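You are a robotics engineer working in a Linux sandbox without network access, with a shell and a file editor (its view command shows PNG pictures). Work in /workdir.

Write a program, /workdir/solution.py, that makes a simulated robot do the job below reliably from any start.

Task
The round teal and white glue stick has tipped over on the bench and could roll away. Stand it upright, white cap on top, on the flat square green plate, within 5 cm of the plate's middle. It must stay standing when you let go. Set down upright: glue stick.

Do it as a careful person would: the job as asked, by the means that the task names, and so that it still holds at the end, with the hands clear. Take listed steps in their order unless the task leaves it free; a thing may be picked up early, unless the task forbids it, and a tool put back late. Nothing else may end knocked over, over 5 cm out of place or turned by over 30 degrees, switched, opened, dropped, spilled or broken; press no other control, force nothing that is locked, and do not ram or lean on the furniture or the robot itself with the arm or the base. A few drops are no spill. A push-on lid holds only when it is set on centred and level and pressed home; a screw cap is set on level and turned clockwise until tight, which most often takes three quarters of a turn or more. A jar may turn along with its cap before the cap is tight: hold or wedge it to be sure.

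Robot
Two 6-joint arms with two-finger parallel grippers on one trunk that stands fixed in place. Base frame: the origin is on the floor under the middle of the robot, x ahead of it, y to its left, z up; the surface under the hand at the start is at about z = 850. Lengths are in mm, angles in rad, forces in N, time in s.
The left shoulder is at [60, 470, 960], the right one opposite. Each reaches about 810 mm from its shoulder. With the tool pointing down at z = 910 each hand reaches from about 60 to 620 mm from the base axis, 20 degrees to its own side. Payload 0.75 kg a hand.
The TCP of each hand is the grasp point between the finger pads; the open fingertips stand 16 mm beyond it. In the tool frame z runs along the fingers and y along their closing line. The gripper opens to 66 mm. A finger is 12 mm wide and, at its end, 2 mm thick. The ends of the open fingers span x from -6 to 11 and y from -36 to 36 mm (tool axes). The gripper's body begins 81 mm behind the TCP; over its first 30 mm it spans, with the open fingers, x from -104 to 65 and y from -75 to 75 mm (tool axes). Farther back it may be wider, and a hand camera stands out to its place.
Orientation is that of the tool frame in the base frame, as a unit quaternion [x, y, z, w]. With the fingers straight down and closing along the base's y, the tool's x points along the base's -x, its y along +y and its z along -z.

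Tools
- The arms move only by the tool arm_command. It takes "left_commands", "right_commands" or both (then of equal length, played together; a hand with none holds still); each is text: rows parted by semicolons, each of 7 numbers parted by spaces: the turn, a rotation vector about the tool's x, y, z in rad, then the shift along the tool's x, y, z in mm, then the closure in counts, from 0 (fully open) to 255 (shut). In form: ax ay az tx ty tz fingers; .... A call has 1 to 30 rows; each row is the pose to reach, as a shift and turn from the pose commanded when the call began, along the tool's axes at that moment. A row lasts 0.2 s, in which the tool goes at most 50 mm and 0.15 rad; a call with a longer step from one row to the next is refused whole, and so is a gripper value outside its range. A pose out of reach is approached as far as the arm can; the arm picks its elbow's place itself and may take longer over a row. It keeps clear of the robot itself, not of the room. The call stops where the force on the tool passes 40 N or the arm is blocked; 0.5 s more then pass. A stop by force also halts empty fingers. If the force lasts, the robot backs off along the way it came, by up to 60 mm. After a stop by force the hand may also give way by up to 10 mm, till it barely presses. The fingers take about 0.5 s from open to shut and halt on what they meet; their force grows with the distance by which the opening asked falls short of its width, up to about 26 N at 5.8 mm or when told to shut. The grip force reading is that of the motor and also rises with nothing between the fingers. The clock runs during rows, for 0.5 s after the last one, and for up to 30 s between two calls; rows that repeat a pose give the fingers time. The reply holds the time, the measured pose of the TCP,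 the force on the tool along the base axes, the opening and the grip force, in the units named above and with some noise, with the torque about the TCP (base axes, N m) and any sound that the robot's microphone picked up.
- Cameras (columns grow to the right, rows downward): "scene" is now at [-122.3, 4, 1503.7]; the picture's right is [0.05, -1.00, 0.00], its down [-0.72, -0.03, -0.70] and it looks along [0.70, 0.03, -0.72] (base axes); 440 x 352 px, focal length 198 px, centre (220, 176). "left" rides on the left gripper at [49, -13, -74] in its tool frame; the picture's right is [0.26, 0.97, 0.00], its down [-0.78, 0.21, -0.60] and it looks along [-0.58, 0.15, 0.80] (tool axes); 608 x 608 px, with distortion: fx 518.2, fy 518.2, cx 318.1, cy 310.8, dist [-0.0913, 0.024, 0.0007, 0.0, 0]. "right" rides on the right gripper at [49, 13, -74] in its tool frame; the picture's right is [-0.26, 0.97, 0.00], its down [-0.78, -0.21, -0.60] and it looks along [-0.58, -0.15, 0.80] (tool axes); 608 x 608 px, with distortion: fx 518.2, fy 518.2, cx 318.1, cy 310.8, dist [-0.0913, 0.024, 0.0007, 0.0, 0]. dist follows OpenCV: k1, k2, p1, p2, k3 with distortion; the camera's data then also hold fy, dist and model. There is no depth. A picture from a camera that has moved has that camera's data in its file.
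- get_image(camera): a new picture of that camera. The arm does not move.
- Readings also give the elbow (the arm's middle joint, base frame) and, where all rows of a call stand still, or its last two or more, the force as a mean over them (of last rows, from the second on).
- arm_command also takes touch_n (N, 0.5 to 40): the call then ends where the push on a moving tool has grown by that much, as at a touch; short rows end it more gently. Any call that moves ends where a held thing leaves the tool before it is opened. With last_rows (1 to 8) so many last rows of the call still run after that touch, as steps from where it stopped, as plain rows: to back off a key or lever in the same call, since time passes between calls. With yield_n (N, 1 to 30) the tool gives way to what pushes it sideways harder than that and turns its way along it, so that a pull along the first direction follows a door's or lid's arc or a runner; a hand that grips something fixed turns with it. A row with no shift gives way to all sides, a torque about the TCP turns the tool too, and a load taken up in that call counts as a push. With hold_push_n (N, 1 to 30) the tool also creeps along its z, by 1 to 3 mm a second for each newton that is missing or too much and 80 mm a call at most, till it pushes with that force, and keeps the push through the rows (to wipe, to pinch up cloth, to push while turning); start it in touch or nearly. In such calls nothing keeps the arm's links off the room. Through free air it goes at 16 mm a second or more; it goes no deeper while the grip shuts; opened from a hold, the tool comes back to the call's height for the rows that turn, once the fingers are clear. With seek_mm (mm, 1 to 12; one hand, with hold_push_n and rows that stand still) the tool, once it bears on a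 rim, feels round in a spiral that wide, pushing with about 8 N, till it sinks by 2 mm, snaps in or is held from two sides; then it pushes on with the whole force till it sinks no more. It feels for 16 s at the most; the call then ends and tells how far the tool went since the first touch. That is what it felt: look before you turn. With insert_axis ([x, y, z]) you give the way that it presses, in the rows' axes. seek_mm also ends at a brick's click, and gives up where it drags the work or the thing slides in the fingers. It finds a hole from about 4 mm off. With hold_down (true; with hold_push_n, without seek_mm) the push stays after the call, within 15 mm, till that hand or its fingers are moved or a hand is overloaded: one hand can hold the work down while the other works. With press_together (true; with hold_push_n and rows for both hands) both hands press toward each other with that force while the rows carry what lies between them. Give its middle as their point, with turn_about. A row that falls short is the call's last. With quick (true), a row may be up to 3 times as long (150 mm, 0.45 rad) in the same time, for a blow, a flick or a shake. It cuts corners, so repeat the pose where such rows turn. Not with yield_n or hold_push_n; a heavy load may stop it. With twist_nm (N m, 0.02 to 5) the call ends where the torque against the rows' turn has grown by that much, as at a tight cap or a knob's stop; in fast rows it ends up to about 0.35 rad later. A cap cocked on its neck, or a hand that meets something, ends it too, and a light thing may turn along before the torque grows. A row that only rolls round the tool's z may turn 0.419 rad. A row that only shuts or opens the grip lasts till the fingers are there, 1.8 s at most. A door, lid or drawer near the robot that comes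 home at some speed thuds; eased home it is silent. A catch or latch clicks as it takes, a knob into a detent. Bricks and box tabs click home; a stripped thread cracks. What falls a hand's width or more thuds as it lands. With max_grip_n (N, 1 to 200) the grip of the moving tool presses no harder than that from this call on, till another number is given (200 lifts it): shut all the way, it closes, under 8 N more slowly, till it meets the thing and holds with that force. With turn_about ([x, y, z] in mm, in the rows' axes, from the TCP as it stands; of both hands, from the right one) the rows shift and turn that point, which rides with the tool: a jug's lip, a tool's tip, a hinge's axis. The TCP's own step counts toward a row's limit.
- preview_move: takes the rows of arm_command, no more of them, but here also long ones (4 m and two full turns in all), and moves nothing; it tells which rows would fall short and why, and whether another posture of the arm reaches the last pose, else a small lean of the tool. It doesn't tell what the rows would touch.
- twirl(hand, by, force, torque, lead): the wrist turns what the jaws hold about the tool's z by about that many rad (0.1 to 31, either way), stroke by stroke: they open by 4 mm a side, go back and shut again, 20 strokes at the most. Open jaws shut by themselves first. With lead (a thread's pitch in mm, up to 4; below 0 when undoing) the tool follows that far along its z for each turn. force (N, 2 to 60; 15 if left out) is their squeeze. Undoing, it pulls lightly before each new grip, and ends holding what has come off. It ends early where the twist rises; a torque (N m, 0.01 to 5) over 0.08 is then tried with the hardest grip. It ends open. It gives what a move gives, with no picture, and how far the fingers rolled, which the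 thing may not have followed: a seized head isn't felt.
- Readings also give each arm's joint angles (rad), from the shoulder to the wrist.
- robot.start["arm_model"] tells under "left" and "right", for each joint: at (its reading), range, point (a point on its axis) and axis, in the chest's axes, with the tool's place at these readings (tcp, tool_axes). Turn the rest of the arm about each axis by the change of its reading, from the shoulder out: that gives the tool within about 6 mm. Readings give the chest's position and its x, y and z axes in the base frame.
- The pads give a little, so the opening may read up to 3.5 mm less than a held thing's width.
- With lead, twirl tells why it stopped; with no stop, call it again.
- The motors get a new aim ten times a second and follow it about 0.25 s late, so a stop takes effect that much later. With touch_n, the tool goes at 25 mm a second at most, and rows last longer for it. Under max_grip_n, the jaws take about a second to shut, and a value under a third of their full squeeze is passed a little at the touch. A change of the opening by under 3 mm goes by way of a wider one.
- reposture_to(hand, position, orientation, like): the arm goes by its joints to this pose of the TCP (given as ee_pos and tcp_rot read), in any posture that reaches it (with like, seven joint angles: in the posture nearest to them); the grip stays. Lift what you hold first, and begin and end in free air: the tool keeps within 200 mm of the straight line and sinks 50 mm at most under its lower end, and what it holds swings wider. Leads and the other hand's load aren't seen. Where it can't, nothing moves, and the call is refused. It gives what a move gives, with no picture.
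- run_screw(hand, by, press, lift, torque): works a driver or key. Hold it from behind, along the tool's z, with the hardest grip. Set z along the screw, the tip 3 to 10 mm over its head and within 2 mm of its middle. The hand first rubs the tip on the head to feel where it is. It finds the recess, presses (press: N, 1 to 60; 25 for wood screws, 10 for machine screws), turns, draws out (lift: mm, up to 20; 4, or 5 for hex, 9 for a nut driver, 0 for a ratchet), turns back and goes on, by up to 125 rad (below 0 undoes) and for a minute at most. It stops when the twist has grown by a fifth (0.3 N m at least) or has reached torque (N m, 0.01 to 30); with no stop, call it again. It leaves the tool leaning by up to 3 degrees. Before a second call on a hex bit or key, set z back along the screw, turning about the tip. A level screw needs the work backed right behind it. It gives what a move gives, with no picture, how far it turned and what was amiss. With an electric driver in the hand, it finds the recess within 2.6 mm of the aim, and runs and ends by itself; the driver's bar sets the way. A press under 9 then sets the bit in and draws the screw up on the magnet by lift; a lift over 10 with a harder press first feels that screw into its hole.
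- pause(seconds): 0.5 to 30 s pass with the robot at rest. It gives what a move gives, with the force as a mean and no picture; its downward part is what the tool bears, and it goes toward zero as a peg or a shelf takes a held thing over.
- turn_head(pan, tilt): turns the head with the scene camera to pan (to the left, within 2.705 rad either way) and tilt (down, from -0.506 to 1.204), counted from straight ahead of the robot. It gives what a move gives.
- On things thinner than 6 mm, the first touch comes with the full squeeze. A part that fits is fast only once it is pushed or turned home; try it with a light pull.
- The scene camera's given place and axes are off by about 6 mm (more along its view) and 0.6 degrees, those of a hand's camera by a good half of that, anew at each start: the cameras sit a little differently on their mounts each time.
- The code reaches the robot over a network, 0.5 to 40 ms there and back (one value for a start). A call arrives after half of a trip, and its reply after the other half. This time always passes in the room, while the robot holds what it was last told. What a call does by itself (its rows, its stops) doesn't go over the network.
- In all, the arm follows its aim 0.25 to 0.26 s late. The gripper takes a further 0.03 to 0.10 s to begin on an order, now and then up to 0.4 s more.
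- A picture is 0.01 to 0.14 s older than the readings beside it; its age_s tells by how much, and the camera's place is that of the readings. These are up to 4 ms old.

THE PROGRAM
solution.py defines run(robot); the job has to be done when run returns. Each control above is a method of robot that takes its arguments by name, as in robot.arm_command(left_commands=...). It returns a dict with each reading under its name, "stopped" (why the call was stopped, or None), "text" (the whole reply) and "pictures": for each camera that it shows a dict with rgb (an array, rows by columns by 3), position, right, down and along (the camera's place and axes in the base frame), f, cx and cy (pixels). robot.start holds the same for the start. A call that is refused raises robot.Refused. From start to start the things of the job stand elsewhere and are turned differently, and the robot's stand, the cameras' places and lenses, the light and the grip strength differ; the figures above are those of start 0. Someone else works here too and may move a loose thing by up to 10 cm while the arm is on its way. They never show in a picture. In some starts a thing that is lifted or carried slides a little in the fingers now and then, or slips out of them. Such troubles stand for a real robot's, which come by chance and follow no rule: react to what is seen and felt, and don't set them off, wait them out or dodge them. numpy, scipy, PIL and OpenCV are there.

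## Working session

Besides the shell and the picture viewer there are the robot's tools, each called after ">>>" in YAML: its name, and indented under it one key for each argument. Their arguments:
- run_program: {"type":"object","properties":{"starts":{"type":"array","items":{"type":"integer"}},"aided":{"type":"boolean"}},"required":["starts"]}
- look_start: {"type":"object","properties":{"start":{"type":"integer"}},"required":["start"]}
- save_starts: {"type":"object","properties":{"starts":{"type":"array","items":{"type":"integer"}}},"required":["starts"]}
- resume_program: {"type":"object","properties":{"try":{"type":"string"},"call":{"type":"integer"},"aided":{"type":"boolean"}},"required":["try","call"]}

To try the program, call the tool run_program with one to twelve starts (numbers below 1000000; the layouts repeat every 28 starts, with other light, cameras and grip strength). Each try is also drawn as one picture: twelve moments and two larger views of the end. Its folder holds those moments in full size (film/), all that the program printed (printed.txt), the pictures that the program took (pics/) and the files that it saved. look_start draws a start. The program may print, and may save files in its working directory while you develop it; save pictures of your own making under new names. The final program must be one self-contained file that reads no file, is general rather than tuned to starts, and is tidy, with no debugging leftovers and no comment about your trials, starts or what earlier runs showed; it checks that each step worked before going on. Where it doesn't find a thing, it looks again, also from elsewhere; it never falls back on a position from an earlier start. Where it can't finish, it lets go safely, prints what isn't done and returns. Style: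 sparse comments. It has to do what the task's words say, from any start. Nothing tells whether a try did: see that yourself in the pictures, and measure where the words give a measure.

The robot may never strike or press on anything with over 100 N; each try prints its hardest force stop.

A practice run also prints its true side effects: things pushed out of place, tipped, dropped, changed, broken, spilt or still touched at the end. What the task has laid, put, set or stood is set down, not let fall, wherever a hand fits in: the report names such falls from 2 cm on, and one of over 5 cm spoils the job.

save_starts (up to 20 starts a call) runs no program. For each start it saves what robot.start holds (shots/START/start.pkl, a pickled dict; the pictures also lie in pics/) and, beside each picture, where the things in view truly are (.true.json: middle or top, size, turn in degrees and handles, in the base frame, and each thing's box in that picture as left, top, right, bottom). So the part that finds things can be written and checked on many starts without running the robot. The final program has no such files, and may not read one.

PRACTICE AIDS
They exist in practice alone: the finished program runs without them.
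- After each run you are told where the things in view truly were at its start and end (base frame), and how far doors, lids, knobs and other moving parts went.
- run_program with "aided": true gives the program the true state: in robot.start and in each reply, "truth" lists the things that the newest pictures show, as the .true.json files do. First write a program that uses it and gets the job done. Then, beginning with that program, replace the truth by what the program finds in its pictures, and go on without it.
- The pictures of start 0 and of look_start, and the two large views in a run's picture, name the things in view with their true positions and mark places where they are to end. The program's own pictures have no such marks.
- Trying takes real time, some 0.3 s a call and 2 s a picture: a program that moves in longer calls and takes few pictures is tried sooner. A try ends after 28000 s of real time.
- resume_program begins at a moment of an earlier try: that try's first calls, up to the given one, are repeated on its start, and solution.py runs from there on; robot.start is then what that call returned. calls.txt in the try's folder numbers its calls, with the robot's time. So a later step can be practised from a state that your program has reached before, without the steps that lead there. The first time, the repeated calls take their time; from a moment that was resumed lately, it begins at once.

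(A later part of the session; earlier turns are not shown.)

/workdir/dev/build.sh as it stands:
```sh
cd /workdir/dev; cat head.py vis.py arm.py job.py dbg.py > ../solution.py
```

>>> run_program:
  starts: [113,114,115,116,117,118]

```text
start 113: the program ran to its end; ended at 75 s after 66 calls; force stops 0; side effects: none; picture: runs/030_start113/film.png
truly, at the start (base frame, mm): glue stick middle [424.0, 320.0, 863.0], turned 33.0 degrees; smooth build plate middle [371.0, -92.0, 851.0], turned 93.0 degrees; funnel middle [277.0, 238.0, 912.0], turned -89.0 degrees; glue stick cap middle [404.0, 351.0, 863.0], turned 33.0 degrees; cured resin cover middle [530.0, 220.0, 858.0], turned -101.0 degrees; resin bracket middle [545.0, 390.0, 870.0], turned -114.0 degrees; sanding block middle [670.0, 200.0, 865.0], turned -90.0 degrees; steel drip tray middle [585.0, 480.0, 860.0], turned -90.0 degrees; resin knob middle [625.0, 480.0, 871.0], turned -78.0 degrees; sponge middle [670.0, -20.0, 866.0]; scrap tub middle [650.0, -180.0, 880.0], turned -90.0 degrees; resin gear middle [545.0, 570.0, 867.0], turned -90.0 degrees; top drawer unit drawer middle [387.0, 280.0, 650.0], slid to 0.0 (shut 0.0, open 375.0)
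truly, at the end (base frame, mm): glue stick middle [395.0, -99.0, 898.0], turned -27.0 degrees; smooth build plate middle [371.0, -92.0, 851.0], turned 93.0 degrees; funnel middle [277.0, 238.0, 912.0], turned -89.0 degrees; resin bracket middle [545.0, 390.0, 870.0], turned -114.0 degrees; resin gear middle [545.0, 570.0, 867.0], turned -90.0 degrees; steel drip tray middle [585.0, 480.0, 860.0], turned -90.0 degrees; microfibre cloth middle [602.0, -432.0, 853.0], its own corners [[482.0, -309.0, 853.0], [477.0, -543.0, 854.0], [714.0, -550.0, 853.0], [719.0, -316.0, 853.0]], 100% lying open; resin knob middle [625.0, 480.0, 871.0], turned -78.0 degrees; worn build platform middle [570.0, -680.0, 895.0], turned -90.0 degrees; cured resin cover middle [530.0, 220.0, 858.0], turned -101.0 degrees; glue stick cap middle [395.0, -99.0, 935.0], turned -27.0 degrees
truly, parts that move: top drawer unit drawer slides from 0 (shut) to 375 (open) mm: 0 at the start, 0 to 0 on the way, 0 at the end
Done: the glue stick stands in the middle of the green plate.

start 114: the program ran to its end; ended at 77 s after 75 calls; force stops 0; side effects: none; picture: runs/030_start114/film.png
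truly, at the start (base frame, mm): glue stick middle [474.0, 220.0, 863.0], turned 33.0 degrees; smooth build plate middle [411.0, -223.0, 851.0], turned 90.0 degrees; funnel middle [327.0, 138.0, 912.0], turned -89.0 degrees; resin gear middle [595.0, 470.0, 867.0], turned -90.0 degrees; blow gun trigger middle [701.0, 634.0, 862.0], turned to -0.0 degrees (shut 0.0, open 12.0); blow gun middle [720.0, 655.0, 863.0], turned -90.0 degrees
truly, at the end (base frame, mm): glue stick middle [401.0, -213.0, 898.0], turned -65.0 degrees; smooth build plate middle [410.0, -221.0, 851.0], turned 90.0 degrees; glue stick cap middle [401.0, -213.0, 935.0], turned -65.0 degrees; resin gear middle [595.0, 470.0, 867.0], turned -90.0 degrees; funnel middle [327.0, 138.0, 912.0], turned -89.0 degrees; steel drip tray middle [635.0, 380.0, 860.0], turned -90.0 degrees; resin bracket middle [595.0, 290.0, 870.0], turned -114.0 degrees; microfibre cloth middle [652.0, -532.0, 853.0], its own corners [[532.0, -409.0, 853.0], [527.0, -643.0, 854.0], [764.0, -650.0, 853.0], [769.0, -416.0, 853.0]], 100% lying open; resin knob middle [675.0, 380.0, 871.0], turned -78.0 degrees
truly, parts that move: blow gun trigger turns from 0 (shut) to 12 (open) degrees: -0 at the start, -0 to -0 on the way, -0 at the end; top drawer unit drawer slides from 0 (shut) to 375 (open) mm: 0 at the start, 0 to 0 on the way, 0 at the end; second drawer unit drawer slides from 0 (shut) to 375 (open) mm: 0 at the start, 0 to 0 on the way, 0 at the end
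Done: the glue stick stands in the middle of the green plate.

start 115: the program ran to its end; ended at 68 s after 59 calls; force stops 0; side effects: none; picture: runs/030_start115/film.png
truly, at the start (base frame, mm): glue stick middle [524.0, 320.0, 863.0], turned 33.0 degrees; smooth build plate middle [486.0, -91.0, 851.0], turned -76.0 degrees; funnel middle [377.0, 238.0, 912.0], turned -89.0 degrees; glue stick cap middle [504.0, 351.0, 863.0], turned 33.0 degrees; cured resin cover middle [630.0, 220.0, 858.0], turned -101.0 degrees; resin bracket middle [645.0, 390.0, 870.0], turned -114.0 degrees
truly, at the end (base frame, mm): glue stick middle [469.0, -92.0, 898.0], turned -46.0 degrees; smooth build plate middle [486.0, -91.0, 851.0], turned -76.0 degrees; funnel middle [377.0, 238.0, 912.0], turned -89.0 degrees; resin bracket middle [645.0, 390.0, 870.0], turned -114.0 degrees; resin gear middle [645.0, 570.0, 867.0], turned -90.0 degrees; steel drip tray middle [685.0, 480.0, 860.0], turned -90.0 degrees; glue stick cap middle [469.0, -92.0, 935.0], turned -46.0 degrees; microfibre cloth middle [702.0, -432.0, 853.0], its own corners [[582.0, -309.0, 853.0], [577.0, -543.0, 854.0], [814.0, -550.0, 853.0], [819.0, -316.0, 853.0]], 100% lying open
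truly, parts that move: top drawer unit drawer slides from 0 (shut) to 375 (open) mm: 0 at the start, 0 to 0 on the way, 0 at the end; second drawer unit drawer slides from 0 (shut) to 375 (open) mm: 0 at the start, 0 to 0 on the way, 0 at the end
Done: the glue stick stands in the middle of the green plate.

start 116: the program ran to its end; ended at 75 s after 71 calls; force stops 0; side effects: none; picture: runs/030_start116/film.png
truly, at the start (base frame, mm): glue stick middle [474.0, 270.0, 863.0], turned 33.0 degrees; smooth build plate middle [442.0, -91.0, 851.0], turned 94.0 degrees; funnel middle [327.0, 188.0, 912.0], turned -89.0 degrees; glue stick cap middle [454.0, 301.0, 863.0], turned 33.0 degrees; cured resin cover middle [580.0, 170.0, 858.0], turned -101.0 degrees; resin bracket middle [595.0, 340.0, 870.0], turned -114.0 degrees; steel drip tray middle [635.0, 430.0, 860.0], turned -90.0 degrees; resin gear middle [595.0, 520.0, 867.0], turned -90.0 degrees; resin knob middle [675.0, 430.0, 871.0], turned -78.0 degrees; sanding block middle [720.0, 150.0, 865.0], turned -90.0 degrees; top drawer unit drawer middle [437.0, 230.0, 650.0], slid to 0.0 (shut 0.0, open 375.0)
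truly, at the end (base frame, mm): glue stick middle [432.0, -94.0, 898.0], turned -48.0 degrees; smooth build plate middle [442.0, -91.0, 851.0], turned 94.0 degrees; funnel middle [327.0, 188.0, 912.0], turned -89.0 degrees; resin gear middle [595.0, 520.0, 867.0], turned -90.0 degrees; resin bracket middle [595.0, 340.0, 870.0], turned -114.0 degrees; steel drip tray middle [635.0, 430.0, 860.0], turned -90.0 degrees; microfibre cloth middle [652.0, -482.0, 853.0], its own corners [[532.0, -359.0, 853.0], [527.0, -593.0, 854.0], [764.0, -600.0, 853.0], [769.0, -366.0, 853.0]], 100% lying open; resin knob middle [675.0, 430.0, 871.0], turned -78.0 degrees; glue stick cap middle [432.0, -94.0, 935.0], turned -48.0 degrees; worn build platform middle [620.0, -730.0, 895.0], turned -90.0 degrees
truly, parts that move: top drawer unit drawer slides from 0 (shut) to 375 (open) mm: 0 at the start, 0 to 0 on the way, 0 at the end; second drawer unit drawer slides from 0 (shut) to 375 (open) mm: 0 at the start, 0 to 0 on the way, 0 at the end
Done: the glue stick stands in the middle of the green plate.

start 117: the program ran to its end; ended at 68 s after 59 calls; force stops 0; side effects: none; picture: runs/030_start117/film.png
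truly, at the start (base frame, mm): glue stick middle [424.0, 220.0, 863.0], turned 33.0 degrees; smooth build plate middle [391.0, -240.0, 851.0], turned -2.0 degrees; funnel middle [277.0, 138.0, 912.0], turned -89.0 degrees; glue stick cap middle [404.0, 251.0, 863.0], turned 33.0 degrees; cured resin cover middle [530.0, 120.0, 858.0], turned -101.0 degrees; resin bracket middle [545.0, 290.0, 870.0], turned -114.0 degrees; scrap tub middle [650.0, -280.0, 880.0], turned -90.0 degrees; sponge middle [670.0, -120.0, 866.0]; support scrap middle [675.0, -253.0, 865.0], turned -60.0 degrees
truly, at the end (base frame, mm): glue stick middle [393.0, -217.0, 898.0], turned -66.0 degrees; smooth build plate middle [391.0, -240.0, 851.0], turned -2.0 degrees; glue stick cap middle [393.0, -217.0, 935.0], turned -66.0 degrees; resin gear middle [545.0, 470.0, 867.0], turned -90.0 degrees; steel drip tray middle [585.0, 380.0, 860.0], turned -90.0 degrees; resin bracket middle [545.0, 290.0, 870.0], turned -114.0 degrees; microfibre cloth middle [602.0, -532.0, 853.0], its own corners [[482.0, -409.0, 853.0], [477.0, -643.0, 854.0], [714.0, -650.0, 853.0], [719.0, -416.0, 853.0]], 100% lying open; resin knob middle [625.0, 380.0, 871.0], turned -78.0 degrees; funnel middle [277.0, 138.0, 912.0], turned -89.0 degrees; blow gun middle [670.0, 655.0, 863.0], turned -90.0 degrees; scrap tub middle [650.0, -280.0, 880.0], turned -90.0 degrees
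truly, parts that move: top drawer unit drawer slides from 0 (shut) to 375 (open) mm: 0 at the start, 0 to 0 on the way, 0 at the end
Done: the glue stick stands in the middle of the green plate.

start 118: the program ran to its end; ended at 73 s after 63 calls; force stops 0; side effects: none; picture: runs/030_start118/film.png
truly, at the start (base frame, mm): glue stick middle [445.0, 251.0, 863.0], turned -154.0 degrees; smooth build plate middle [363.0, -157.0, 851.0], turned 178.0 degrees; funnel middle [327.0, 188.0, 912.0], turned -89.0 degrees; glue stick cap middle [430.0, 284.0, 863.0], turned -154.0 degrees; cured resin cover middle [580.0, 170.0, 858.0], turned -101.0 degrees; resin bracket middle [595.0, 340.0, 870.0], turned -114.0 degrees
truly, at the end (base frame, mm): glue stick middle [366.0, -164.0, 898.0], turned 102.0 degrees; smooth build plate middle [363.0, -157.0, 851.0], turned 178.0 degrees; glue stick cap middle [366.0, -164.0, 935.0], turned 102.0 degrees; funnel middle [327.0, 188.0, 912.0], turned -89.0 degrees; resin gear middle [595.0, 520.0, 867.0], turned -90.0 degrees; resin bracket middle [595.0, 340.0, 870.0], turned -114.0 degrees; steel drip tray middle [635.0, 430.0, 860.0], turned -90.0 degrees; microfibre cloth middle [652.0, -482.0, 853.0], its own corners [[532.0, -359.0, 853.0], [527.0, -593.0, 854.0], [764.0, -600.0, 853.0], [769.0, -366.0, 853.0]], 100% lying open; resin knob middle [675.0, 430.0, 871.0], turned -78.0 degrees; worn build platform middle [620.0, -730.0, 895.0], turned -90.0 degrees
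truly, parts that move: top drawer unit drawer slides from 0 (shut) to 375 (open) mm: 0 at the start, 0 to 0 on the way, 0 at the end; second drawer unit drawer slides from 0 (shut) to 375 (open) mm: 0 at the start, 0 to 0 on the way, 0 at the end
Done: the glue stick stands in the middle of the green plate.
```

```bash
cd /workdir/runs && for d in 030_start11*; do echo "== $d"; grep -E "SEEN (held|by12)|TOUCH|heard|SETBACK|upright" $d/log.txt | cut -c1-170; done
```

```text
== 030_start113
SEEN by12 [427.7 321.7 867.4] [-0.53  0.85 -0.  ] y 1.1 z 37.6 s 40.4 lean 25.4 sc 0.77 true []
TOUCH 2 3.9 19.4/4.0 17.4/3.8 16.6/5.7 14.9/5.4 13.3/6.8 11.5/6.4 8.6/6.5 6.1/6.6 3.6/6.0 1.1/6.2 0.3/12.4 0.0/18.6
SEEN by12 [426.6 321.4 867.5] [-0.53  0.85 -0.  ] y 4.7 z -1.1 s 50.5 lean 24.6 sc 0.67 true []
SEEN held [429.8 326.  890. ] [-0.53  0.85  0.02] y -3.7 z -1.8 s 51.9 lean 24.4 sc 0.53 true []
SEEN held [ 438.7  321.1 1001.1] [-0.48  0.88  0.04] y -3.3 z -2.1 s 52.1 lean 24.3 sc 0.59 true []
SEEN held [ 466.8  283.  1011.9] [-0.15  0.96  0.22] y -3.2 z -2.0 s 52.0 lean 24.2 sc 0.76 true []
SEEN held [ 491.   220.2 1012.1] [0.14 0.88 0.46] y -3.1 z -2.4 s 52.5 lean 24.0 sc 0.80 true []
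SEEN held [ 498.   136.9 1008.7] [0.3  0.65 0.7 ] y -2.6 z -2.1 s 52.5 lean 24.2 sc 0.80 true []
SEEN held [ 474.1   40.5 1007.1] [0.3  0.35 0.89] y -2.7 z -2.1 s 52.9 lean 24.2 sc 0.75 true []
SEEN held [ 420.5  -55.6 1007.7] [0.12 0.08 0.99] y -3.0 z -2.4 s 53.4 lean 24.2 sc 0.77 true []
SEEN held [388.8 -94.7 961.9] [0. 0. 1.] y -3.2 z -2.6 s 53.5 lean 24.1 sc 0.79 true []
SEEN held [386.7 -96.8 943.3] [-0.01 -0.    1.  ] y -3.3 z -2.4 s 53.2 lean 24.2 sc 0.73 true []
TOUCH 5 9.1 25.4/4.9 22.4/4.8 19.3/4.3 16.2/4.0 14.2/3.9 9.8/4.6 7.3/5.0 5.9/4.9 3.4/4.5 1.0/4.8 0.3/5.7 0.2/6.7 0.0/8.6 0.0/10.1
upright [21.2 -2.7  0. ] 0.8536795514822006
== 030_start114
SEEN by12 [476.9 214.3 864. ] [-0.54  0.84  0.  ] y -0.0 z 41.1 s 35.0 lean 24.8 sc 0.93 true []
TOUCH 2 4.8 17.6/6.3 15.4/6.4 13.2/6.5 10.1/6.0 8.1/6.8 5.7/5.7 2.5/5.4 0.2/7.0 0.0/12.9 0.0/15.1
SEEN by12 [477.5 214.8 864.2] [-0.54  0.84 -0.  ] y -0.9 z 4.6 s 52.0 lean 22.8 sc 0.89 true []
SEEN held [476.3 214.7 891.5] [-0.54  0.84  0.  ] y 1.0 z 6.1 s 51.7 lean 22.8 sc 0.84 true []
SEEN held [488.7 193.2 994.7] [-0.42  0.91 -0.02] y 0.8 z 6.0 s 51.9 lean 22.8 sc 0.83 true []
SEEN held [508.7 129.6 996.2] [-0.02  1.    0.05] y 0.9 z 5.9 s 51.9 lean 22.8 sc 0.91 true []
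SEEN held [520.8  62.9 995.3] [0.33 0.91 0.25] y 0.9 z 5.8 s 52.0 lean 22.8 sc 0.84 true []
SEEN held [512.4 -13.6 991.4] [0.53 0.67 0.52] y 0.8 z 5.5 s 52.8 lean 22.8 sc 0.84 true []
SEEN held [490.7 -90.3 992.6] [0.5  0.36 0.79] y 0.7 z 5.4 s 52.7 lean 22.8 sc 0.83 true []
SEEN held [ 442.1 -165.1  993.9] [0.25 0.08 0.96] y 0.5 z 5.1 s 52.9 lean 22.8 sc 0.82 true []
SEEN held [ 404.3 -211.5  949.2] [-0.01 -0.03  1.  ] y 0.3 z 5.5 s 52.7 lean 22.8 sc 0.85 true []
SEEN held [ 402.9 -211.4  935.3] [ 0.01 -0.01  1.  ] y 0.5 z 5.1 s 53.0 lean 22.8 sc 0.85 true []
TOUCH 4 9.1 27.5/4.6 24.9/4.8 23.0/3.6 21.6/4.2 18.8/4.3 13.2/7.7 12.6/5.9 9.0/7.0 9.4/4.2 6.4/3.9 4.7/4.7 0.9/5.9 -0.1/5.4 -0.2/9.1 -0.1/4.4 0.0/6.5
upright [-8.1 10.5  0. ] 0.8768921987215678
== 030_start115
SEEN by12 [521.9 319.6 850.7] [-0.52  0.85  0.02] y -0.5 z 36.3 s 42.4 lean 25.3 sc 0.87 true []
TOUCH 2 5.0 3.3/1.2 1.1/2.2 0.0/4.6 0.1/7.6 0.0/13.1
SEEN by12 [522.5 320.  851.6] [-0.52  0.85  0.03] y -0.8 z 14.8 s 45.5 lean 24.1 sc 0.82 true []
SEEN held [520.1 319.7 872.4] [-0.52  0.86  0.04] y -0.0 z 14.9 s 45.5 lean 24.2 sc 0.71 true []
SEEN held [529.9 312.  983.5] [-0.46  0.89  0.07] y -0.3 z 14.9 s 45.7 lean 24.2 sc 0.76 true []
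SEEN held [556.7 268.3 997.1] [-0.14  0.96  0.24] y 0.3 z 15.1 s 45.6 lean 24.2 sc 0.89 true []
SEEN held [577.7 204.2 996.8] [0.13 0.87 0.48] y -0.1 z 16.8 s 46.2 lean 24.0 sc 0.88 true []
SEEN held [579.4 121.  998.2] [0.28 0.63 0.73] y -0.1 z 16.6 s 46.4 lean 24.0 sc 0.89 true []
SEEN held [ 557.9   25.7 1001.5] [0.26 0.32 0.91] y -0.1 z 17.3 s 47.2 lean 24.1 sc 0.88 true []
SEEN held [ 504.7  -73.7 1001.9] [0.05 0.03 1.  ] y 0.0 z 17.3 s 47.6 lean 24.1 sc 0.85 true []
SEEN held [495.1 -90.7 962.1] [-0.    0.01  1.  ] y -0.2 z 16.9 s 47.6 lean 24.2 sc 0.85 true []
SEEN held [492.2 -91.7 940. ] [-0. -0.  1.] y -0.0 z 17.1 s 47.6 lean 24.1 sc 0.85 true []
TOUCH 4 10.3 18.1/5.8 15.7/4.8 13.6/4.5 10.1/4.3 7.8/5.1 6.0/5.2 4.1/4.3 -0.3/4.6 -0.2/5.9 -0.2/8.4 -0.1/8.1 0.0/9.9
upright [-21.4   1.1   0. ] 0.7571016271909076
== 030_start116
SEEN by12 [473.3 273.  864. ] [-0.53  0.85  0.02] y -0.9 z 37.6 s 39.3 lean 24.6 sc 0.94 true []
TOUCH 2 3.7 17.4/4.8 15.0/4.3 13.8/6.0 11.1/6.2 9.8/6.1 7.6/6.6 4.6/6.0 1.3/6.8 0.1/11.2 0.0/15.4
SEEN by12 [474.1 272.6 864.7] [-0.53  0.85  0.02] y -1.2 z 1.0 s 54.5 lean 22.9 sc 0.88 true []
SEEN held [472.6 271.9 890.2] [-0.53  0.85  0.02] y -0.3 z 1.9 s 53.5 lean 23.2 sc 0.75 true []
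SEEN held [481.3 265.5 999.1] [-0.46  0.89  0.04] y -0.4 z 1.6 s 53.9 lean 23.2 sc 0.80 true []
SEEN held [ 505.4  228.4 1007.6] [-0.14  0.96  0.23] y 0.1 z 1.4 s 54.0 lean 23.0 sc 0.79 true []
SEEN held [ 521.3  175.3 1004.9] [0.14 0.87 0.47] y 0.1 z 1.8 s 54.0 lean 23.1 sc 0.78 true []
SEEN held [ 523.   105.5 1003.8] [0.29 0.63 0.72] y 0.1 z 1.4 s 53.9 lean 23.1 sc 0.76 true []
SEEN held [ 501.8   22.6 1008.5] [0.25 0.32 0.91] y 0.2 z 1.4 s 54.7 lean 23.2 sc 0.80 true []
SEEN held [ 452.8  -63.1 1002.4] [0.06 0.03 1.  ] y 0.1 z 1.6 s 54.4 lean 23.1 sc 0.81 true []
SEEN held [443.7 -81.6 960.9] [-0.01  0.    1.  ] y 0.1 z 1.3 s 54.7 lean 23.2 sc 0.81 true []
SEEN held [440.6 -83.3 943.2] [-0.01 -0.    1.  ] y -0.5 z 1.7 s 54.3 lean 23.2 sc 0.78 true []
TOUCH 4 10.0 21.5/4.1 19.1/4.2 16.8/4.4 14.4/5.0 12.9/5.2 10.7/4.6 6.9/4.2 5.1/4.9 4.3/5.4 1.9/5.3 0.0/4.6 0.0/6.3 0.0/7.2 0.0/8.1 0.0/9.4
upright [-9.6 -2.   0. ] 0.8512950843175251
== 030_start117
SEEN by12 [421.2 220.1 859.4] [-0.51  0.86 -0.01] y 3.6 z 39.2 s 36.7 lean 25.3 sc 0.79 true []
TOUCH 2 3.3 10.1/4.8 8.5/5.8 6.5/6.7 3.8/6.3 1.7/6.2 0.1/10.4 0.0/14.3
SEEN by12 [419.6 219.8 859.8] [-0.51  0.86 -0.01] y 2.0 z 9.5 s 44.1 lean 24.4 sc 0.72 true []
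SEEN held [415.2 220.6 878.4] [-0.51  0.86  0.01] y 2.7 z 9.0 s 45.5 lean 23.9 sc 0.49 true []
SEEN held [426.  208.7 995.9] [-0.44  0.9  -0.02] y 2.6 z 8.4 s 45.7 lean 23.7 sc 0.60 true []
SEEN held [ 462.9  144.7 1006.9] [-0.03  1.    0.03] y 2.9 z 8.8 s 45.9 lean 23.8 sc 0.78 true []
SEEN held [ 482.1   68.4 1009.2] [0.34 0.91 0.22] y 2.9 z 8.7 s 45.9 lean 23.8 sc 0.71 true []
SEEN held [ 484.6  -13.5 1013.5] [0.55 0.68 0.49] y 2.9 z 7.9 s 46.3 lean 23.6 sc 0.65 true []
SEEN held [ 464.6  -96.6 1012.7] [0.52 0.37 0.77] y 2.8 z 7.9 s 46.7 lean 23.8 sc 0.83 true []
SEEN held [ 423.2 -178.3 1015.3] [0.26 0.11 0.96] y 2.3 z 7.7 s 46.7 lean 23.8 sc 0.78 true []
SEEN held [ 384.4 -223.3  965.8] [-0.  0.  1.] y 2.3 z 7.5 s 47.1 lean 23.9 sc 0.79 true []
SEEN held [ 382.4 -225.9  939.4] [ 0. -0.  1.] y 2.4 z 7.6 s 47.1 lean 23.8 sc 0.80 true []
TOUCH 4 9.3 23.0/4.3 19.9/4.3 16.9/4.6 14.1/4.6 11.9/4.0 9.3/4.0 5.8/4.6 0.7/6.3 0.3/7.3 0.2/7.0 0.1/9.8 0.0/11.3
upright [-1.9 24.9  0. ] 0.8398834371566771
== 030_start118
SEEN by12 [443.1 249.6 856.2] [-0.43  0.9   0.  ] y -2.6 z 39.2 s 35.9 lean 25.3 sc 0.85 true []
TOUCH 2 4.4 7.6/4.0 6.7/5.1 5.1/5.9 3.1/6.5 0.6/5.3 0.4/10.0 0.0/18.1
SEEN by12 [443.  250.1 856.4] [-0.43  0.9   0.  ] y 0.6 z 11.5 s 46.0 lean 23.8 sc 0.79 true []
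SEEN held [437.3 250.5 878.8] [-0.42  0.91  0.01] y 3.0 z 12.2 s 45.4 lean 23.7 sc 0.72 true []
SEEN held [448.6 243.8 990.3] [-0.35  0.94  0.03] y 2.8 z 11.7 s 46.0 lean 23.7 sc 0.74 true []
SEEN held [476.4 194.1 999.1] [0.   0.98 0.2 ] y 3.4 z 11.7 s 46.4 lean 23.7 sc 0.69 true []
SEEN held [492.9 126.9 998.9] [0.29 0.85 0.45] y 3.3 z 11.4 s 46.5 lean 23.5 sc 0.73 true []
SEEN held [487.2  40.7 999.4] [0.41 0.58 0.7 ] y 3.1 z 11.1 s 47.0 lean 23.4 sc 0.83 true []
SEEN held [ 454.3  -52.8 1005. ] [0.33 0.27 0.91] y 3.1 z 11.5 s 46.6 lean 23.9 sc 0.81 true []
SEEN held [ 388.4 -146.4 1007.2] [0.06 0.02 1.  ] y 2.9 z 11.4 s 46.3 lean 24.0 sc 0.78 true []
SEEN held [ 377.8 -162.8  965.7] [-0.01  0.01  1.  ] y 3.0 z 11.6 s 47.0 lean 24.0 sc 0.79 true []
SEEN held [ 374.4 -163.9  939.8] [-0.  0.  1.] y 2.8 z 11.5 s 46.7 lean 23.9 sc 0.75 true []
TOUCH 4 9.6 21.3/4.2 19.0/4.2 16.9/5.1 15.2/4.6 13.1/3.7 10.0/4.6 7.2/4.9 5.4/5.5 3.5/4.3 0.4/4.3 0.0/5.2 0.0/8.1 0.0/7.4 0.0/8.7
upright [ 1.7 -5.2  0. ] 0.7830663782333334
```

View /workdir/runs/030_start114/film.png

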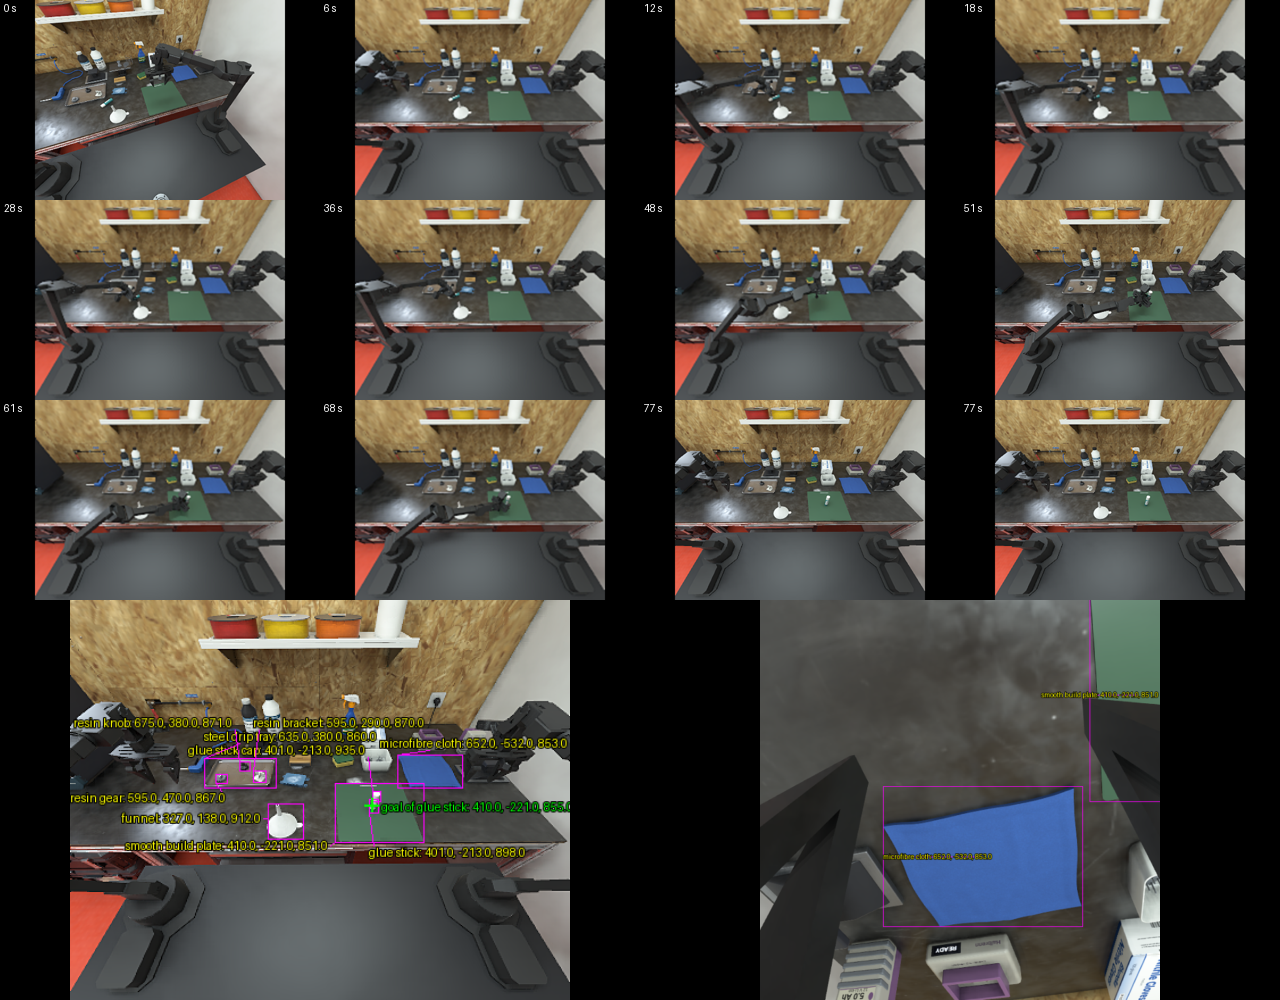

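```bash
cd /workdir/runs && for d in 008_* 009_* 010_* 030_*; do [ -f $d/log.txt ] && awk -v d=$d '/TOUCH/{t++} t==1 && /SEEN by12/ && !done {done=1; sub(/.*\] y /,"y "); print d, $0}' $d/log.txt | cut -c1-70; done
```

```text
009_start25 y 2.6 z 14.9 s 48.8 lean 27.8 sc 0.68 true [[524.0, 270.0,
009_start26 y 0.2 z -2.4 s 54.0 lean 25.1 sc 0.65 true [[474.0, 270.0,
009_start27 y -2.5 z 5.1 s 51.8 lean 25.4 sc 0.69 true [[524.0, 320.0,
010_start101 y 1.6 z 9.6 s 50.4 lean 25.5 sc 0.80 true []
010_start102 y 0.8 z 11.4 s 48.3 lean 25.2 sc 0.70 true []
010_start103 y -0.4 z -1.3 s 52.1 lean 25.2 sc 0.88 true []
010_start104 y -1.3 z 10.8 s 49.5 lean 25.2 sc 0.69 true []
010_start105 y -2.5 z 2.0 s 51.9 lean 25.2 sc 0.70 true []
010_start106 y -0.2 z 2.1 s 52.4 lean 25.1 sc 0.72 true []
010_start107 y 0.3 z 11.6 s 50.3 lean 25.3 sc 0.88 true []
010_start108 y 1.0 z 2.0 s 52.6 lean 25.3 sc 0.64 true []
010_start109 y 1.7 z 12.8 s 50.1 lean 24.9 sc 0.71 true []
010_start110 y -0.3 z 9.2 s 50.1 lean 25.1 sc 0.67 true []
010_start111 y -0.6 z 5.1 s 53.6 lean 25.5 sc 0.79 true []
010_start112 y -1.7 z 11.6 s 51.0 lean 24.8 sc 0.67 true []
030_start113 y 4.7 z -1.1 s 50.5 lean 24.6 sc 0.67 true []
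030_start114 y -0.9 z 4.6 s 52.0 lean 22.8 sc 0.89 true []
030_start115 y -0.8 z 14.8 s 45.5 lean 24.1 sc 0.82 true []
030_start116 y -1.2 z 1.0 s 54.5 lean 22.9 sc 0.88 true []
030_start117 y 2.0 z 9.5 s 44.1 lean 24.4 sc 0.72 true []
030_start118 y 0.6 z 11.5 s 46.0 lean 23.8 sc 0.79 true []
```

```bash
cd /workdir/dev && sh build.sh && python mkexp7.py "{10:('here',0,0,-40), 4:('here',0,0,-100), 2:('lie',0,-60,90), 7:('lie',-20,40,-90), 13:('here',20,0,180), 6:('here',0,0,60)}" >> ../solution.py; tail -50 ../solution.py | head -8
```

```text
def dbg_seen(tag, arm, st):
    T = {o['name']: o for o in _LAST.get('truth') or []}
    tr = [T[n]['centre'] for n in ('glue stick', 'glue stick cap') if n in T] + [T[n]['tilt'] for n in ('glue stick',) if n in T]
    if st is None:
        return dbg('SEEN', tag, None, tr)
    h = st.held_by(arm.p, arm.R); s = -h.foot[0] / h.axis[0]; q = h.at(s)
    dbg('SEEN', tag, st.at(46.5), np.array2string(st.axis, precision=2), 'y %.1f z %.1f s %.1f lean %.1f sc %.2f' % (q[1], q[2], s, np.degrees(np.arctan2(-h.axis[2], -h.axis[0])), st.score), 'true', tr)
class _Spy:
```

>>> run_program:
  starts: [10,4,2,7,13,6]

```text
start 10: the program ran to its end; ended at 138 s after 132 calls; force stops 0; side effects: none; picture: runs/031_start10/film.png
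truly, at the start (base frame, mm): glue stick middle [474.0, 220.0, 863.0], turned 33.0 degrees; smooth build plate middle [448.0, -139.0, 851.0], turned 2.0 degrees; funnel middle [327.0, 138.0, 912.0], turned -89.0 degrees; glue stick cap middle [454.0, 251.0, 863.0], turned 33.0 degrees; cured resin cover middle [580.0, 120.0, 858.0], turned -101.0 degrees; resin bracket middle [595.0, 290.0, 870.0], turned -114.0 degrees
truly, at the end (base frame, mm): glue stick middle [450.0, -158.0, 898.0], turned -52.0 degrees; smooth build plate middle [448.0, -139.0, 851.0], turned 2.0 degrees; resin gear middle [595.0, 470.0, 867.0], turned -90.0 degrees; glue stick cap middle [450.0, -157.0, 935.0], turned -52.0 degrees; funnel middle [327.0, 138.0, 912.0], turned -89.0 degrees; steel drip tray middle [635.0, 380.0, 860.0], turned -90.0 degrees; resin bracket middle [595.0, 290.0, 870.0], turned -114.0 degrees; microfibre cloth middle [652.0, -532.0, 853.0], its own corners [[532.0, -409.0, 853.0], [527.0, -643.0, 854.0], [764.0, -650.0, 853.0], [769.0, -416.0, 853.0]], 100% lying open; resin knob middle [675.0, 380.0, 871.0], turned -78.0 degrees
truly, parts that move: top drawer unit drawer slides from 0 (shut) to 375 (open) mm: 0 at the start, 0 to 0 on the way, 0 at the end; second drawer unit drawer slides from 0 (shut) to 375 (open) mm: 0 at the start, 0 to 0 on the way, 0 at the end
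('here', 0, 0, -40)
setup failed the left arm fell short (out of reach)
Done: the glue stick stands in the middle of the green plate.

start 4: the program ran to its end; ended at 111 s after 100 calls; force stops 0; side effects: none; picture: runs/031_start4/film.png
truly, at the start (base frame, mm): glue stick middle [474.0, 270.0, 863.0], turned 33.0 degrees; smooth build plate middle [442.0, -91.0, 851.0], turned 94.0 degrees; funnel middle [327.0, 188.0, 912.0], turned -89.0 degrees; glue stick cap middle [454.0, 301.0, 863.0], turned 33.0 degrees; cured resin cover middle [580.0, 170.0, 858.0], turned -101.0 degrees; resin bracket middle [595.0, 340.0, 870.0], turned -114.0 degrees
truly, at the end (base frame, mm): glue stick middle [437.0, -94.0, 898.0], turned -93.0 degrees; smooth build plate middle [442.0, -91.0, 851.0], turned 94.0 degrees; funnel middle [327.0, 188.0, 912.0], turned -89.0 degrees; resin gear middle [595.0, 520.0, 867.0], turned -90.0 degrees; resin bracket middle [595.0, 340.0, 870.0], turned -114.0 degrees; steel drip tray middle [635.0, 430.0, 860.0], turned -90.0 degrees; microfibre cloth middle [652.0, -482.0, 853.0], its own corners [[532.0, -359.0, 853.0], [527.0, -593.0, 854.0], [764.0, -600.0, 853.0], [769.0, -366.0, 853.0]], 100% lying open; resin knob middle [675.0, 430.0, 871.0], turned -78.0 degrees; glue stick cap middle [437.0, -94.0, 935.0], turned -93.0 degrees; worn build platform middle [620.0, -730.0, 895.0], turned -90.0 degrees
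truly, parts that move: top drawer unit drawer slides from 0 (shut) to 375 (open) mm: 0 at the start, 0 to 0 on the way, 0 at the end; second drawer unit drawer slides from 0 (shut) to 375 (open) mm: 0 at the start, 0 to 0 on the way, 0 at the end
('here', 0, 0, -100)
setup failed the left arm fell short (stopped in row 4 (left hand): the held thing left the tool; the commanded pose is now the measured one)
Done: the glue stick stands in the middle of the green plate.

start 2: the program ran to its end; ended at 141 s after 132 calls; force stops 0; side effects: none; picture: runs/031_start2/film.png
truly, at the start (base frame, mm): glue stick middle [474.0, 220.0, 863.0], turned 33.0 degrees; smooth build plate middle [411.0, -223.0, 851.0], turned 90.0 degrees; funnel middle [327.0, 138.0, 912.0], turned -89.0 degrees; glue stick cap middle [454.0, 251.0, 863.0], turned 33.0 degrees; cured resin cover middle [580.0, 120.0, 858.0], turned -101.0 degrees; resin bracket middle [595.0, 290.0, 870.0], turned -114.0 degrees
truly, at the end (base frame, mm): glue stick middle [404.0, -220.0, 898.0], turned -68.0 degrees; smooth build plate middle [411.0, -223.0, 851.0], turned 90.0 degrees; glue stick cap middle [404.0, -220.0, 935.0], turned -65.0 degrees; resin gear middle [595.0, 470.0, 867.0], turned -90.0 degrees; funnel middle [327.0, 138.0, 912.0], turned -89.0 degrees; steel drip tray middle [635.0, 380.0, 860.0], turned -90.0 degrees; resin bracket middle [595.0, 290.0, 870.0], turned -114.0 degrees; microfibre cloth middle [652.0, -532.0, 853.0], its own corners [[532.0, -409.0, 853.0], [527.0, -643.0, 854.0], [764.0, -650.0, 853.0], [769.0, -416.0, 853.0]], 100% lying open; resin knob middle [675.0, 380.0, 871.0], turned -78.0 degrees
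truly, parts that move: top drawer unit drawer slides from 0 (shut) to 375 (open) mm: 0 at the start, 0 to 0 on the way, 0 at the end; second drawer unit drawer slides from 0 (shut) to 375 (open) mm: 0 at the start, 0 to 0 on the way, 0 at the end
('lie', 0, -60, 90)
setup failed the place is out of reach
Done: the glue stick stands in the middle of the green plate.

start 7: the program ran to its end; ended at 133 s after 132 calls; force stops 0; side effects: none; picture: runs/031_start7/film.png
truly, at the start (base frame, mm): glue stick middle [474.0, 270.0, 863.0], turned 33.0 degrees; smooth build plate middle [391.0, -130.0, 851.0], turned 2.0 degrees; funnel middle [327.0, 188.0, 912.0], turned -89.0 degrees; resin gear middle [595.0, 520.0, 867.0], turned -90.0 degrees
truly, at the end (base frame, mm): glue stick middle [388.0, -131.0, 898.0], turned -55.0 degrees; smooth build plate middle [391.0, -130.0, 851.0], turned 2.0 degrees; funnel middle [327.0, 188.0, 912.0], turned -89.0 degrees; resin gear middle [595.0, 520.0, 867.0], turned -90.0 degrees; resin bracket middle [595.0, 340.0, 870.0], turned -114.0 degrees; glue stick cap middle [388.0, -131.0, 936.0], turned -52.0 degrees; steel drip tray middle [635.0, 430.0, 860.0], turned -90.0 degrees; microfibre cloth middle [652.0, -482.0, 853.0], its own corners [[532.0, -359.0, 853.0], [527.0, -593.0, 854.0], [764.0, -600.0, 853.0], [769.0, -366.0, 853.0]], 100% lying open; resin knob middle [675.0, 430.0, 871.0], turned -78.0 degrees; worn build platform middle [620.0, -730.0, 895.0], turned -90.0 degrees
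truly, parts that move: top drawer unit drawer slides from 0 (shut) to 375 (open) mm: 0 at the start, 0 to 0 on the way, 0 at the end; second drawer unit drawer slides from 0 (shut) to 375 (open) mm: 0 at the start, 0 to 0 on the way, 0 at the end
('lie', -20, 40, -90)
setup failed the place is out of reach
Done: the glue stick stands in the middle of the green plate.

start 13: the program ran to its end; ended at 381 s after 247 calls; force stops 0; side effects: glue/cap was pushed out of place; glue/cap came off; picture: runs/031_start13/film.png
truly, at the start (base frame, mm): glue stick middle [474.0, 270.0, 863.0], turned 33.0 degrees; smooth build plate middle [419.0, -99.0, 851.0], turned -96.0 degrees; funnel middle [327.0, 188.0, 912.0], turned -89.0 degrees; glue stick cap middle [454.0, 301.0, 863.0], turned 33.0 degrees; cured resin cover middle [580.0, 170.0, 858.0], turned -101.0 degrees; resin bracket middle [595.0, 340.0, 870.0], turned -114.0 degrees
truly, at the end (base frame, mm): glue stick middle [372.0, -9.0, 864.0], turned -34.0 degrees; smooth build plate middle [419.0, -99.0, 851.0], turned -96.0 degrees; funnel middle [327.0, 188.0, 912.0], turned -89.0 degrees; resin gear middle [596.0, 522.0, 867.0], turned -90.0 degrees; resin bracket middle [595.0, 343.0, 870.0], turned -114.0 degrees; steel drip tray middle [635.0, 432.0, 860.0], turned -90.0 degrees; microfibre cloth middle [652.0, -482.0, 853.0], its own corners [[532.0, -359.0, 853.0], [527.0, -593.0, 854.0], [764.0, -600.0, 853.0], [769.0, -366.0, 853.0]], 100% lying open; glue stick cap middle [476.0, 184.0, 864.0], turned 42.0 degrees; resin knob middle [675.0, 432.0, 871.0], turned -78.0 degrees; worn build platform middle [620.0, -730.0, 895.0], turned -90.0 degrees
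truly, parts that move: top drawer unit drawer slides from 0 (shut) to 375 (open) mm: 0 at the start, 0 to 0 on the way, 0 at the end; second drawer unit drawer slides from 0 (shut) to 375 (open) mm: 0 at the start, 0 to 0 on the way, 0 at the end
('here', 20, 0, 180)
Setback: the right arm fell short (out of reach)
Setback: the right arm fell short (out of reach)
Setback: the right arm fell short (out of reach)
Setback: the right arm fell short (out of reach)
Setback: the right arm fell short (out of reach)
Setback: the right arm fell short (out of reach)
Setback: the right arm fell short (out of reach)
Not done: the glue stick was not seen standing in the middle of the green plate.

start 6: the program ran to its end; ended at 131 s after 120 calls; force stops 0; side effects: none; picture: runs/031_start6/film.png
truly, at the start (base frame, mm): glue stick middle [445.0, 250.0, 863.0], turned -154.0 degrees; smooth build plate middle [363.0, -157.0, 851.0], turned 178.0 degrees; funnel middle [327.0, 188.0, 912.0], turned -89.0 degrees; glue stick cap middle [430.0, 283.0, 863.0], turned -154.0 degrees; cured resin cover middle [580.0, 170.0, 858.0], turned -101.0 degrees
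truly, at the end (base frame, mm): glue stick middle [370.0, -156.0, 898.0], turned 101.0 degrees; smooth build plate middle [363.0, -157.0, 851.0], turned 178.0 degrees; funnel middle [327.0, 188.0, 912.0], turned -89.0 degrees; glue stick cap middle [370.0, -155.0, 935.0], turned 103.0 degrees; resin gear middle [595.0, 520.0, 867.0], turned -90.0 degrees; resin bracket middle [595.0, 340.0, 870.0], turned -114.0 degrees; steel drip tray middle [635.0, 430.0, 860.0], turned -90.0 degrees; microfibre cloth middle [652.0, -482.0, 853.0], its own corners [[532.0, -359.0, 853.0], [527.0, -593.0, 854.0], [764.0, -600.0, 853.0], [769.0, -366.0, 853.0]], 100% lying open; resin knob middle [675.0, 430.0, 871.0], turned -78.0 degrees; worn build platform middle [620.0, -730.0, 895.0], turned -90.0 degrees
truly, parts that move: top drawer unit drawer slides from 0 (shut) to 375 (open) mm: 0 at the start, 0 to 0 on the way, 0 at the end; second drawer unit drawer slides from 0 (shut) to 375 (open) mm: 0 at the start, 0 to 0 on the way, 0 at the end
('here', 0, 0, 60)
Done: the glue stick stands in the middle of the green plate.
```

```bash
cd /workdir/runs && cut -c1-230 031_start13/log.txt | head -190 | grep -vE "^   t.* (\[\])$" | head -90
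```

```text
SEEN top [479.7 255.9 867.3] [-0.58  0.81 -0.07] y 13.7 z 184.6 s -4.5 lean 20.7 sc 0.95 true []
GRASP left [-0.9  0.  -0.4] [ 0.  0. -1.]
SEEN hover [478.2 266.9 865.5] [-0.6   0.8  -0.06] y -5.9 z 85.9 s 1.6 lean 26.0 sc 0.97 true []
SEEN by12 [478.6 271.  866.1] [-0.6   0.8  -0.05] y -5.6 z 41.9 s 30.3 lean 26.0 sc 0.93 true []
TOUCH 2 4.4 10.3/1.1 7.1/2.4 6.5/3.0 5.3/6.5 3.2/6.4 0.6/6.0 0.2/10.9 0.0/16.8
SEEN by12 [478.9 272.2 866.3] [-0.6   0.8  -0.05] y 0.8 z 6.9 s 50.1 lean 22.8 sc 0.85 true []
SEEN held [480.6 272.6 894.4] [-0.61  0.79 -0.05] y -0.1 z 8.2 s 49.6 lean 22.9 sc 0.85 true []
PLACE [546.4 274.2 862.5] [-1.  0.  0.] [ 0.  0. -1.] plate [432.2 -88.1 852. ] [0. 0. 0.]
SEEN held [481.9 272.2 988.1] [-0.49  0.87 -0.03] y 0.2 z 8.4 s 49.3 lean 22.9 sc 0.87 true []
SEEN held [481.9 272.  991. ] [-0.04  1.    0.08] y 0.3 z 8.4 s 49.3 lean 23.0 sc 0.87 true []
SEEN held [480.8 273.3 993. ] [0.39 0.88 0.27] y 0.2 z 8.1 s 49.5 lean 22.9 sc 0.77 true []
SEEN held [480.4 273.8 995.5] [0.69 0.55 0.48] y 0.3 z 7.8 s 49.8 lean 22.8 sc 0.68 true []
SEEN held [481.1 275.8 997.6] [0.77 0.08 0.63] y 0.3 z 8.0 s 49.5 lean 22.8 sc 0.70 true []
SEEN held [ 483.6  277.6 1000. ] [ 0.61 -0.38  0.69] y -0.1 z 8.3 s 49.4 lean 23.1 sc 0.78 true []
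SEEN held [ 485.5  279.7 1001. ] [ 0.27 -0.74  0.62] y 0.2 z 8.1 s 49.5 lean 23.1 sc 0.75 true []
SEEN held [ 488.1  278.6 1001.2] [-0.17 -0.87  0.45] y -0.1 z 8.3 s 49.5 lean 22.9 sc 0.72 true []
SEEN held [ 491.9  277.7 1002.9] [-0.6  -0.76  0.25] y 0.4 z 8.1 s 49.6 lean 23.0 sc 0.74 true []
SEEN held [ 495.   277.4 1002.7] [-0.9  -0.43  0.08] y 0.1 z 8.0 s 49.4 lean 22.7 sc 0.65 true []
SEEN held [500.8 273.7 998.4] [-1.   -0.01 -0.01] y 0.4 z 8.6 s 49.1 lean 22.7 sc 0.72 true []
SEEN held [500.9 272.7 931.2] [-1.  0. -0.] y 0.4 z 8.0 s 49.3 lean 22.7 sc 0.71 true []
SEEN held [500.  273.3 903.5] [-1.    0.   -0.01] y 0.1 z 8.3 s 49.4 lean 22.7 sc 0.73 true []
   t 70.0 l [495.4 272.8 868.3] err [ 2.8 -3.5 11.8] [-0.9 -0.8 -0. ] F [ 1.9 -2.  11.7] w 23.3 q [ 0.5   0.35  1.81 -0.33  0.64 -2.41]  ['heard: pop']
TOUCH 3 6.7 24.5/6.7 22.2/5.4 20.4/6.5 18.1/6.3 17.4/8.4 16.4/8.6 14.8/9.4 10.5/6.7 7.5/7.1 4.7/8.1 1.0/7.6 0.8/9.7 0.3/11.7 0.3/13.5 0.0/15.8
foot [549.6 272.4 861.3] target [546.4 274.2 862.5]
=== SETUP DONE
survey [432.2 -88.1 852. ] [(array([518.6, 287. , 862.5]), array([-1. ,  0.1,  0. ]), np.float64(0.86)), (array([519.5, 286.6, 862.5]), array([-1. ,  0.1,  0. ]), np.float64(0.86))]
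SEEN top [503.7 260.  869.9] [-1.    0.04  0.07] y 23.0 z 192.7 s -41.0 lean 28.2 sc 0.88 true []
GRASP left [-0.9  0.  -0.4] [ 0.  0. -1.]
SEEN hover [501.1 265.9 864.1] [-1.    0.01  0.07] y -6.3 z 92.0 s 15.7 lean 25.4 sc 0.85 true []
SEEN by12 [498.9 269.7 861.3] [-1.    0.01 -0.01] y -5.9 z 41.7 s 36.6 lean 20.9 sc 0.83 true []
TOUCH 2 4.6 14.3/6.3 11.3/6.3 9.7/7.3 7.1/6.3 2.9/6.4 0.4/6.8 0.2/10.7 0.0/16.1
SEEN by12 [499.1 273.  861.6] [-1.  0.  0.] y -4.0 z 7.6 s 47.9 lean 24.1 sc 0.86 true []
SEEN held [499.8 270.  884. ] [-1.    0.    0.02] y 0.0 z 6.4 s 52.2 lean 23.9 sc 0.71 true []
PLACE [421.2 -95.2 852. ] [0. 0. 1.] [ 0.8 -0.6  0. ] plate [432.2 -88.1 852. ] [-11.  -7.  -0.]
SEEN held [508.2 259.8 989.6] [-0.99 -0.1  -0.02] y 0.0 z 6.2 s 52.4 lean 23.9 sc 0.56 true []
SEEN held [ 520.   214.1 1006.4] [-0.87 -0.49 -0.04] y -0.5 z 6.8 s 51.9 lean 27.7 sc 0.44 true []
   t 116.8 l [ 518.6  151.  1014.4] err [-1.2  3.2  1. ] [0.1 0.4 0.2] F [-10.6   9.3  -0.8] w 23.4 q [ 0.76  0.32  1.47 -0.63  0.81 -0.99]  ['heard: thud']
SEEN held [ 527.7  154.7 1008.3] [-0.61 -0.79  0.03] y 0.1 z 8.4 s 51.9 lean 23.0 sc 0.39 true []
SEEN held [ 515.8   86.4 1010. ] [-0.4  -0.84  0.37] y -0.3 z 8.1 s 52.3 lean 22.7 sc 0.46 true []
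SEEN held None []
SEEN held [ 448.8  -62.5 1009.6] [ 0.05 -0.27  0.96] y 0.8 z 10.9 s 53.1 lean 14.8 sc 0.40 true []
PLACE [342.9 -53.3 864.5] [0.5 0.9 0. ] [ 0.  0. -1.] plate [432.2 -88.1 852. ] [-11.  -7.  -0.]
SEEN held [ 467.9  -36.7 1003.3] [0.4  0.03 0.91] y 0.4 z 9.4 s 53.8 lean 12.6 sc 0.40 true []
SEEN held None []
SEEN held [437.9 -10.8 998.8] [0.61 0.68 0.42] y 1.0 z 11.3 s 52.9 lean 14.8 sc 0.39 true []
SEEN held None []
SEEN held [365.1 -12.2 903.3] [0.5  0.87 0.04] y 0.6 z 13.8 s 51.6 lean 15.9 sc 0.39 true []
SEEN held None []
TOUCH 5 9.1 19.7/2.2 17.0/2.2 16.4/2.8 14.3/1.9 11.8/2.1 11.3/2.8 9.8/2.8 9.8/2.0 6.7/2.9 5.6/3.1 5.5/3.0 3.4/3.2 1.6/2.8 1.5/2.2 1.5/5.0 1.2/5.7 0.0/7.2
foot [345.2 -54.5 877.5] target [342.9 -53.3 864.5]
survey [432.1 -87.9 852. ] [(array([385.7,   3. , 862.5]), array([0.6, 0.8, 0. ]), np.float64(0.86)), (array([385.1,   2.5, 862.5]), array([0.6, 0.8, 0. ]), np.float64(0.86))]
SEEN top [352.9 -45.7 870.9] [-0.55 -0.84  0.02] y 19.0 z 184.3 s 62.7 lean -156.9 sc 0.69 true []
GRASP right [ 1.  0. -0.] [ 0.  0. -1.]
SEEN hover [365.8  -3.4 869. ] [0.6  0.8  0.03] y 15.6 z 81.8 s -2.8 lean 2.2 sc 0.69 true []
SEEN hover [371.1   3.2 869.2] [0.59 0.8  0.06] y -1.0 z 71.7 s 44.8 lean 177.9 sc 0.76 true []
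   t 179.7 r [371.1   6.7 918.8] err [-2.5 -1.9 17. ] [-0.8  0.2 -3.3] F [7.1 9.3 4.8] w 51.9 q [ 0.99  0.82  0.77 -0.01  1.51 -3.06]  ['right hand out of reach, approached as far as the arm can: row 4 (row 4: joint 6 at its end (
SETBACK the right arm fell short (out of reach)
survey [432.5 -88.  852. ] [(array([384.6,   2.3, 862.5]), array([0.6, 0.8, 0. ]), np.float64(0.86)), (array([385.9,   3. , 862.5]), array([0.6, 0.8, 0. ]), np.float64(0.86))]
SEEN top [352.6 -45.9 870.3] [-0.55 -0.84  0.03] y 19.6 z 186.0 s 62.7 lean -157.1 sc 0.69 true []
GRASP right [ 1.  0. -0.] [ 0.  0. -1.]
SEEN hover [365.7  -3.5 869.1] [0.59 0.8  0.03] y 14.4 z 77.3 s -4.0 lean 2.5 sc 0.71 true []
SEEN hover [371.4   2.8 869.2] [0.59 0.8  0.06] y 1.7 z 69.3 s 42.6 lean 177.9 sc 0.77 true []
   t 211.4 r [369.6   7.2 923.3] err [-7.5 -1.3 18.7] [-0.5 -0.3 -3. ] F [3.1 5.3 6. ] w 51.5 q [ 1.    0.81  0.78 -0.01  1.5  -3.06]  ['right hand out of reach, approached as far as the arm can: row 4 (row 4: joint 6 at its end (
SETBACK the right arm fell short (out of reach)
survey [432.  -88.1 852. ] [(array([384.9,   2.1, 862.5]), array([0.6, 0.8, 0. ]), np.float64(0.86)), (array([385.8,   3. , 862.5]), array([0.6, 0.8, 0. ]), np.float64(0.86))]
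SEEN top [352.8 -45.1 870.6] [-0.55 -0.83  0.01] y 23.7 z 186.6 s 71.9 lean -155.6 sc 0.68 true []
GRASP right [ 1.  0. -0.] [ 0.  0. -1.]
```

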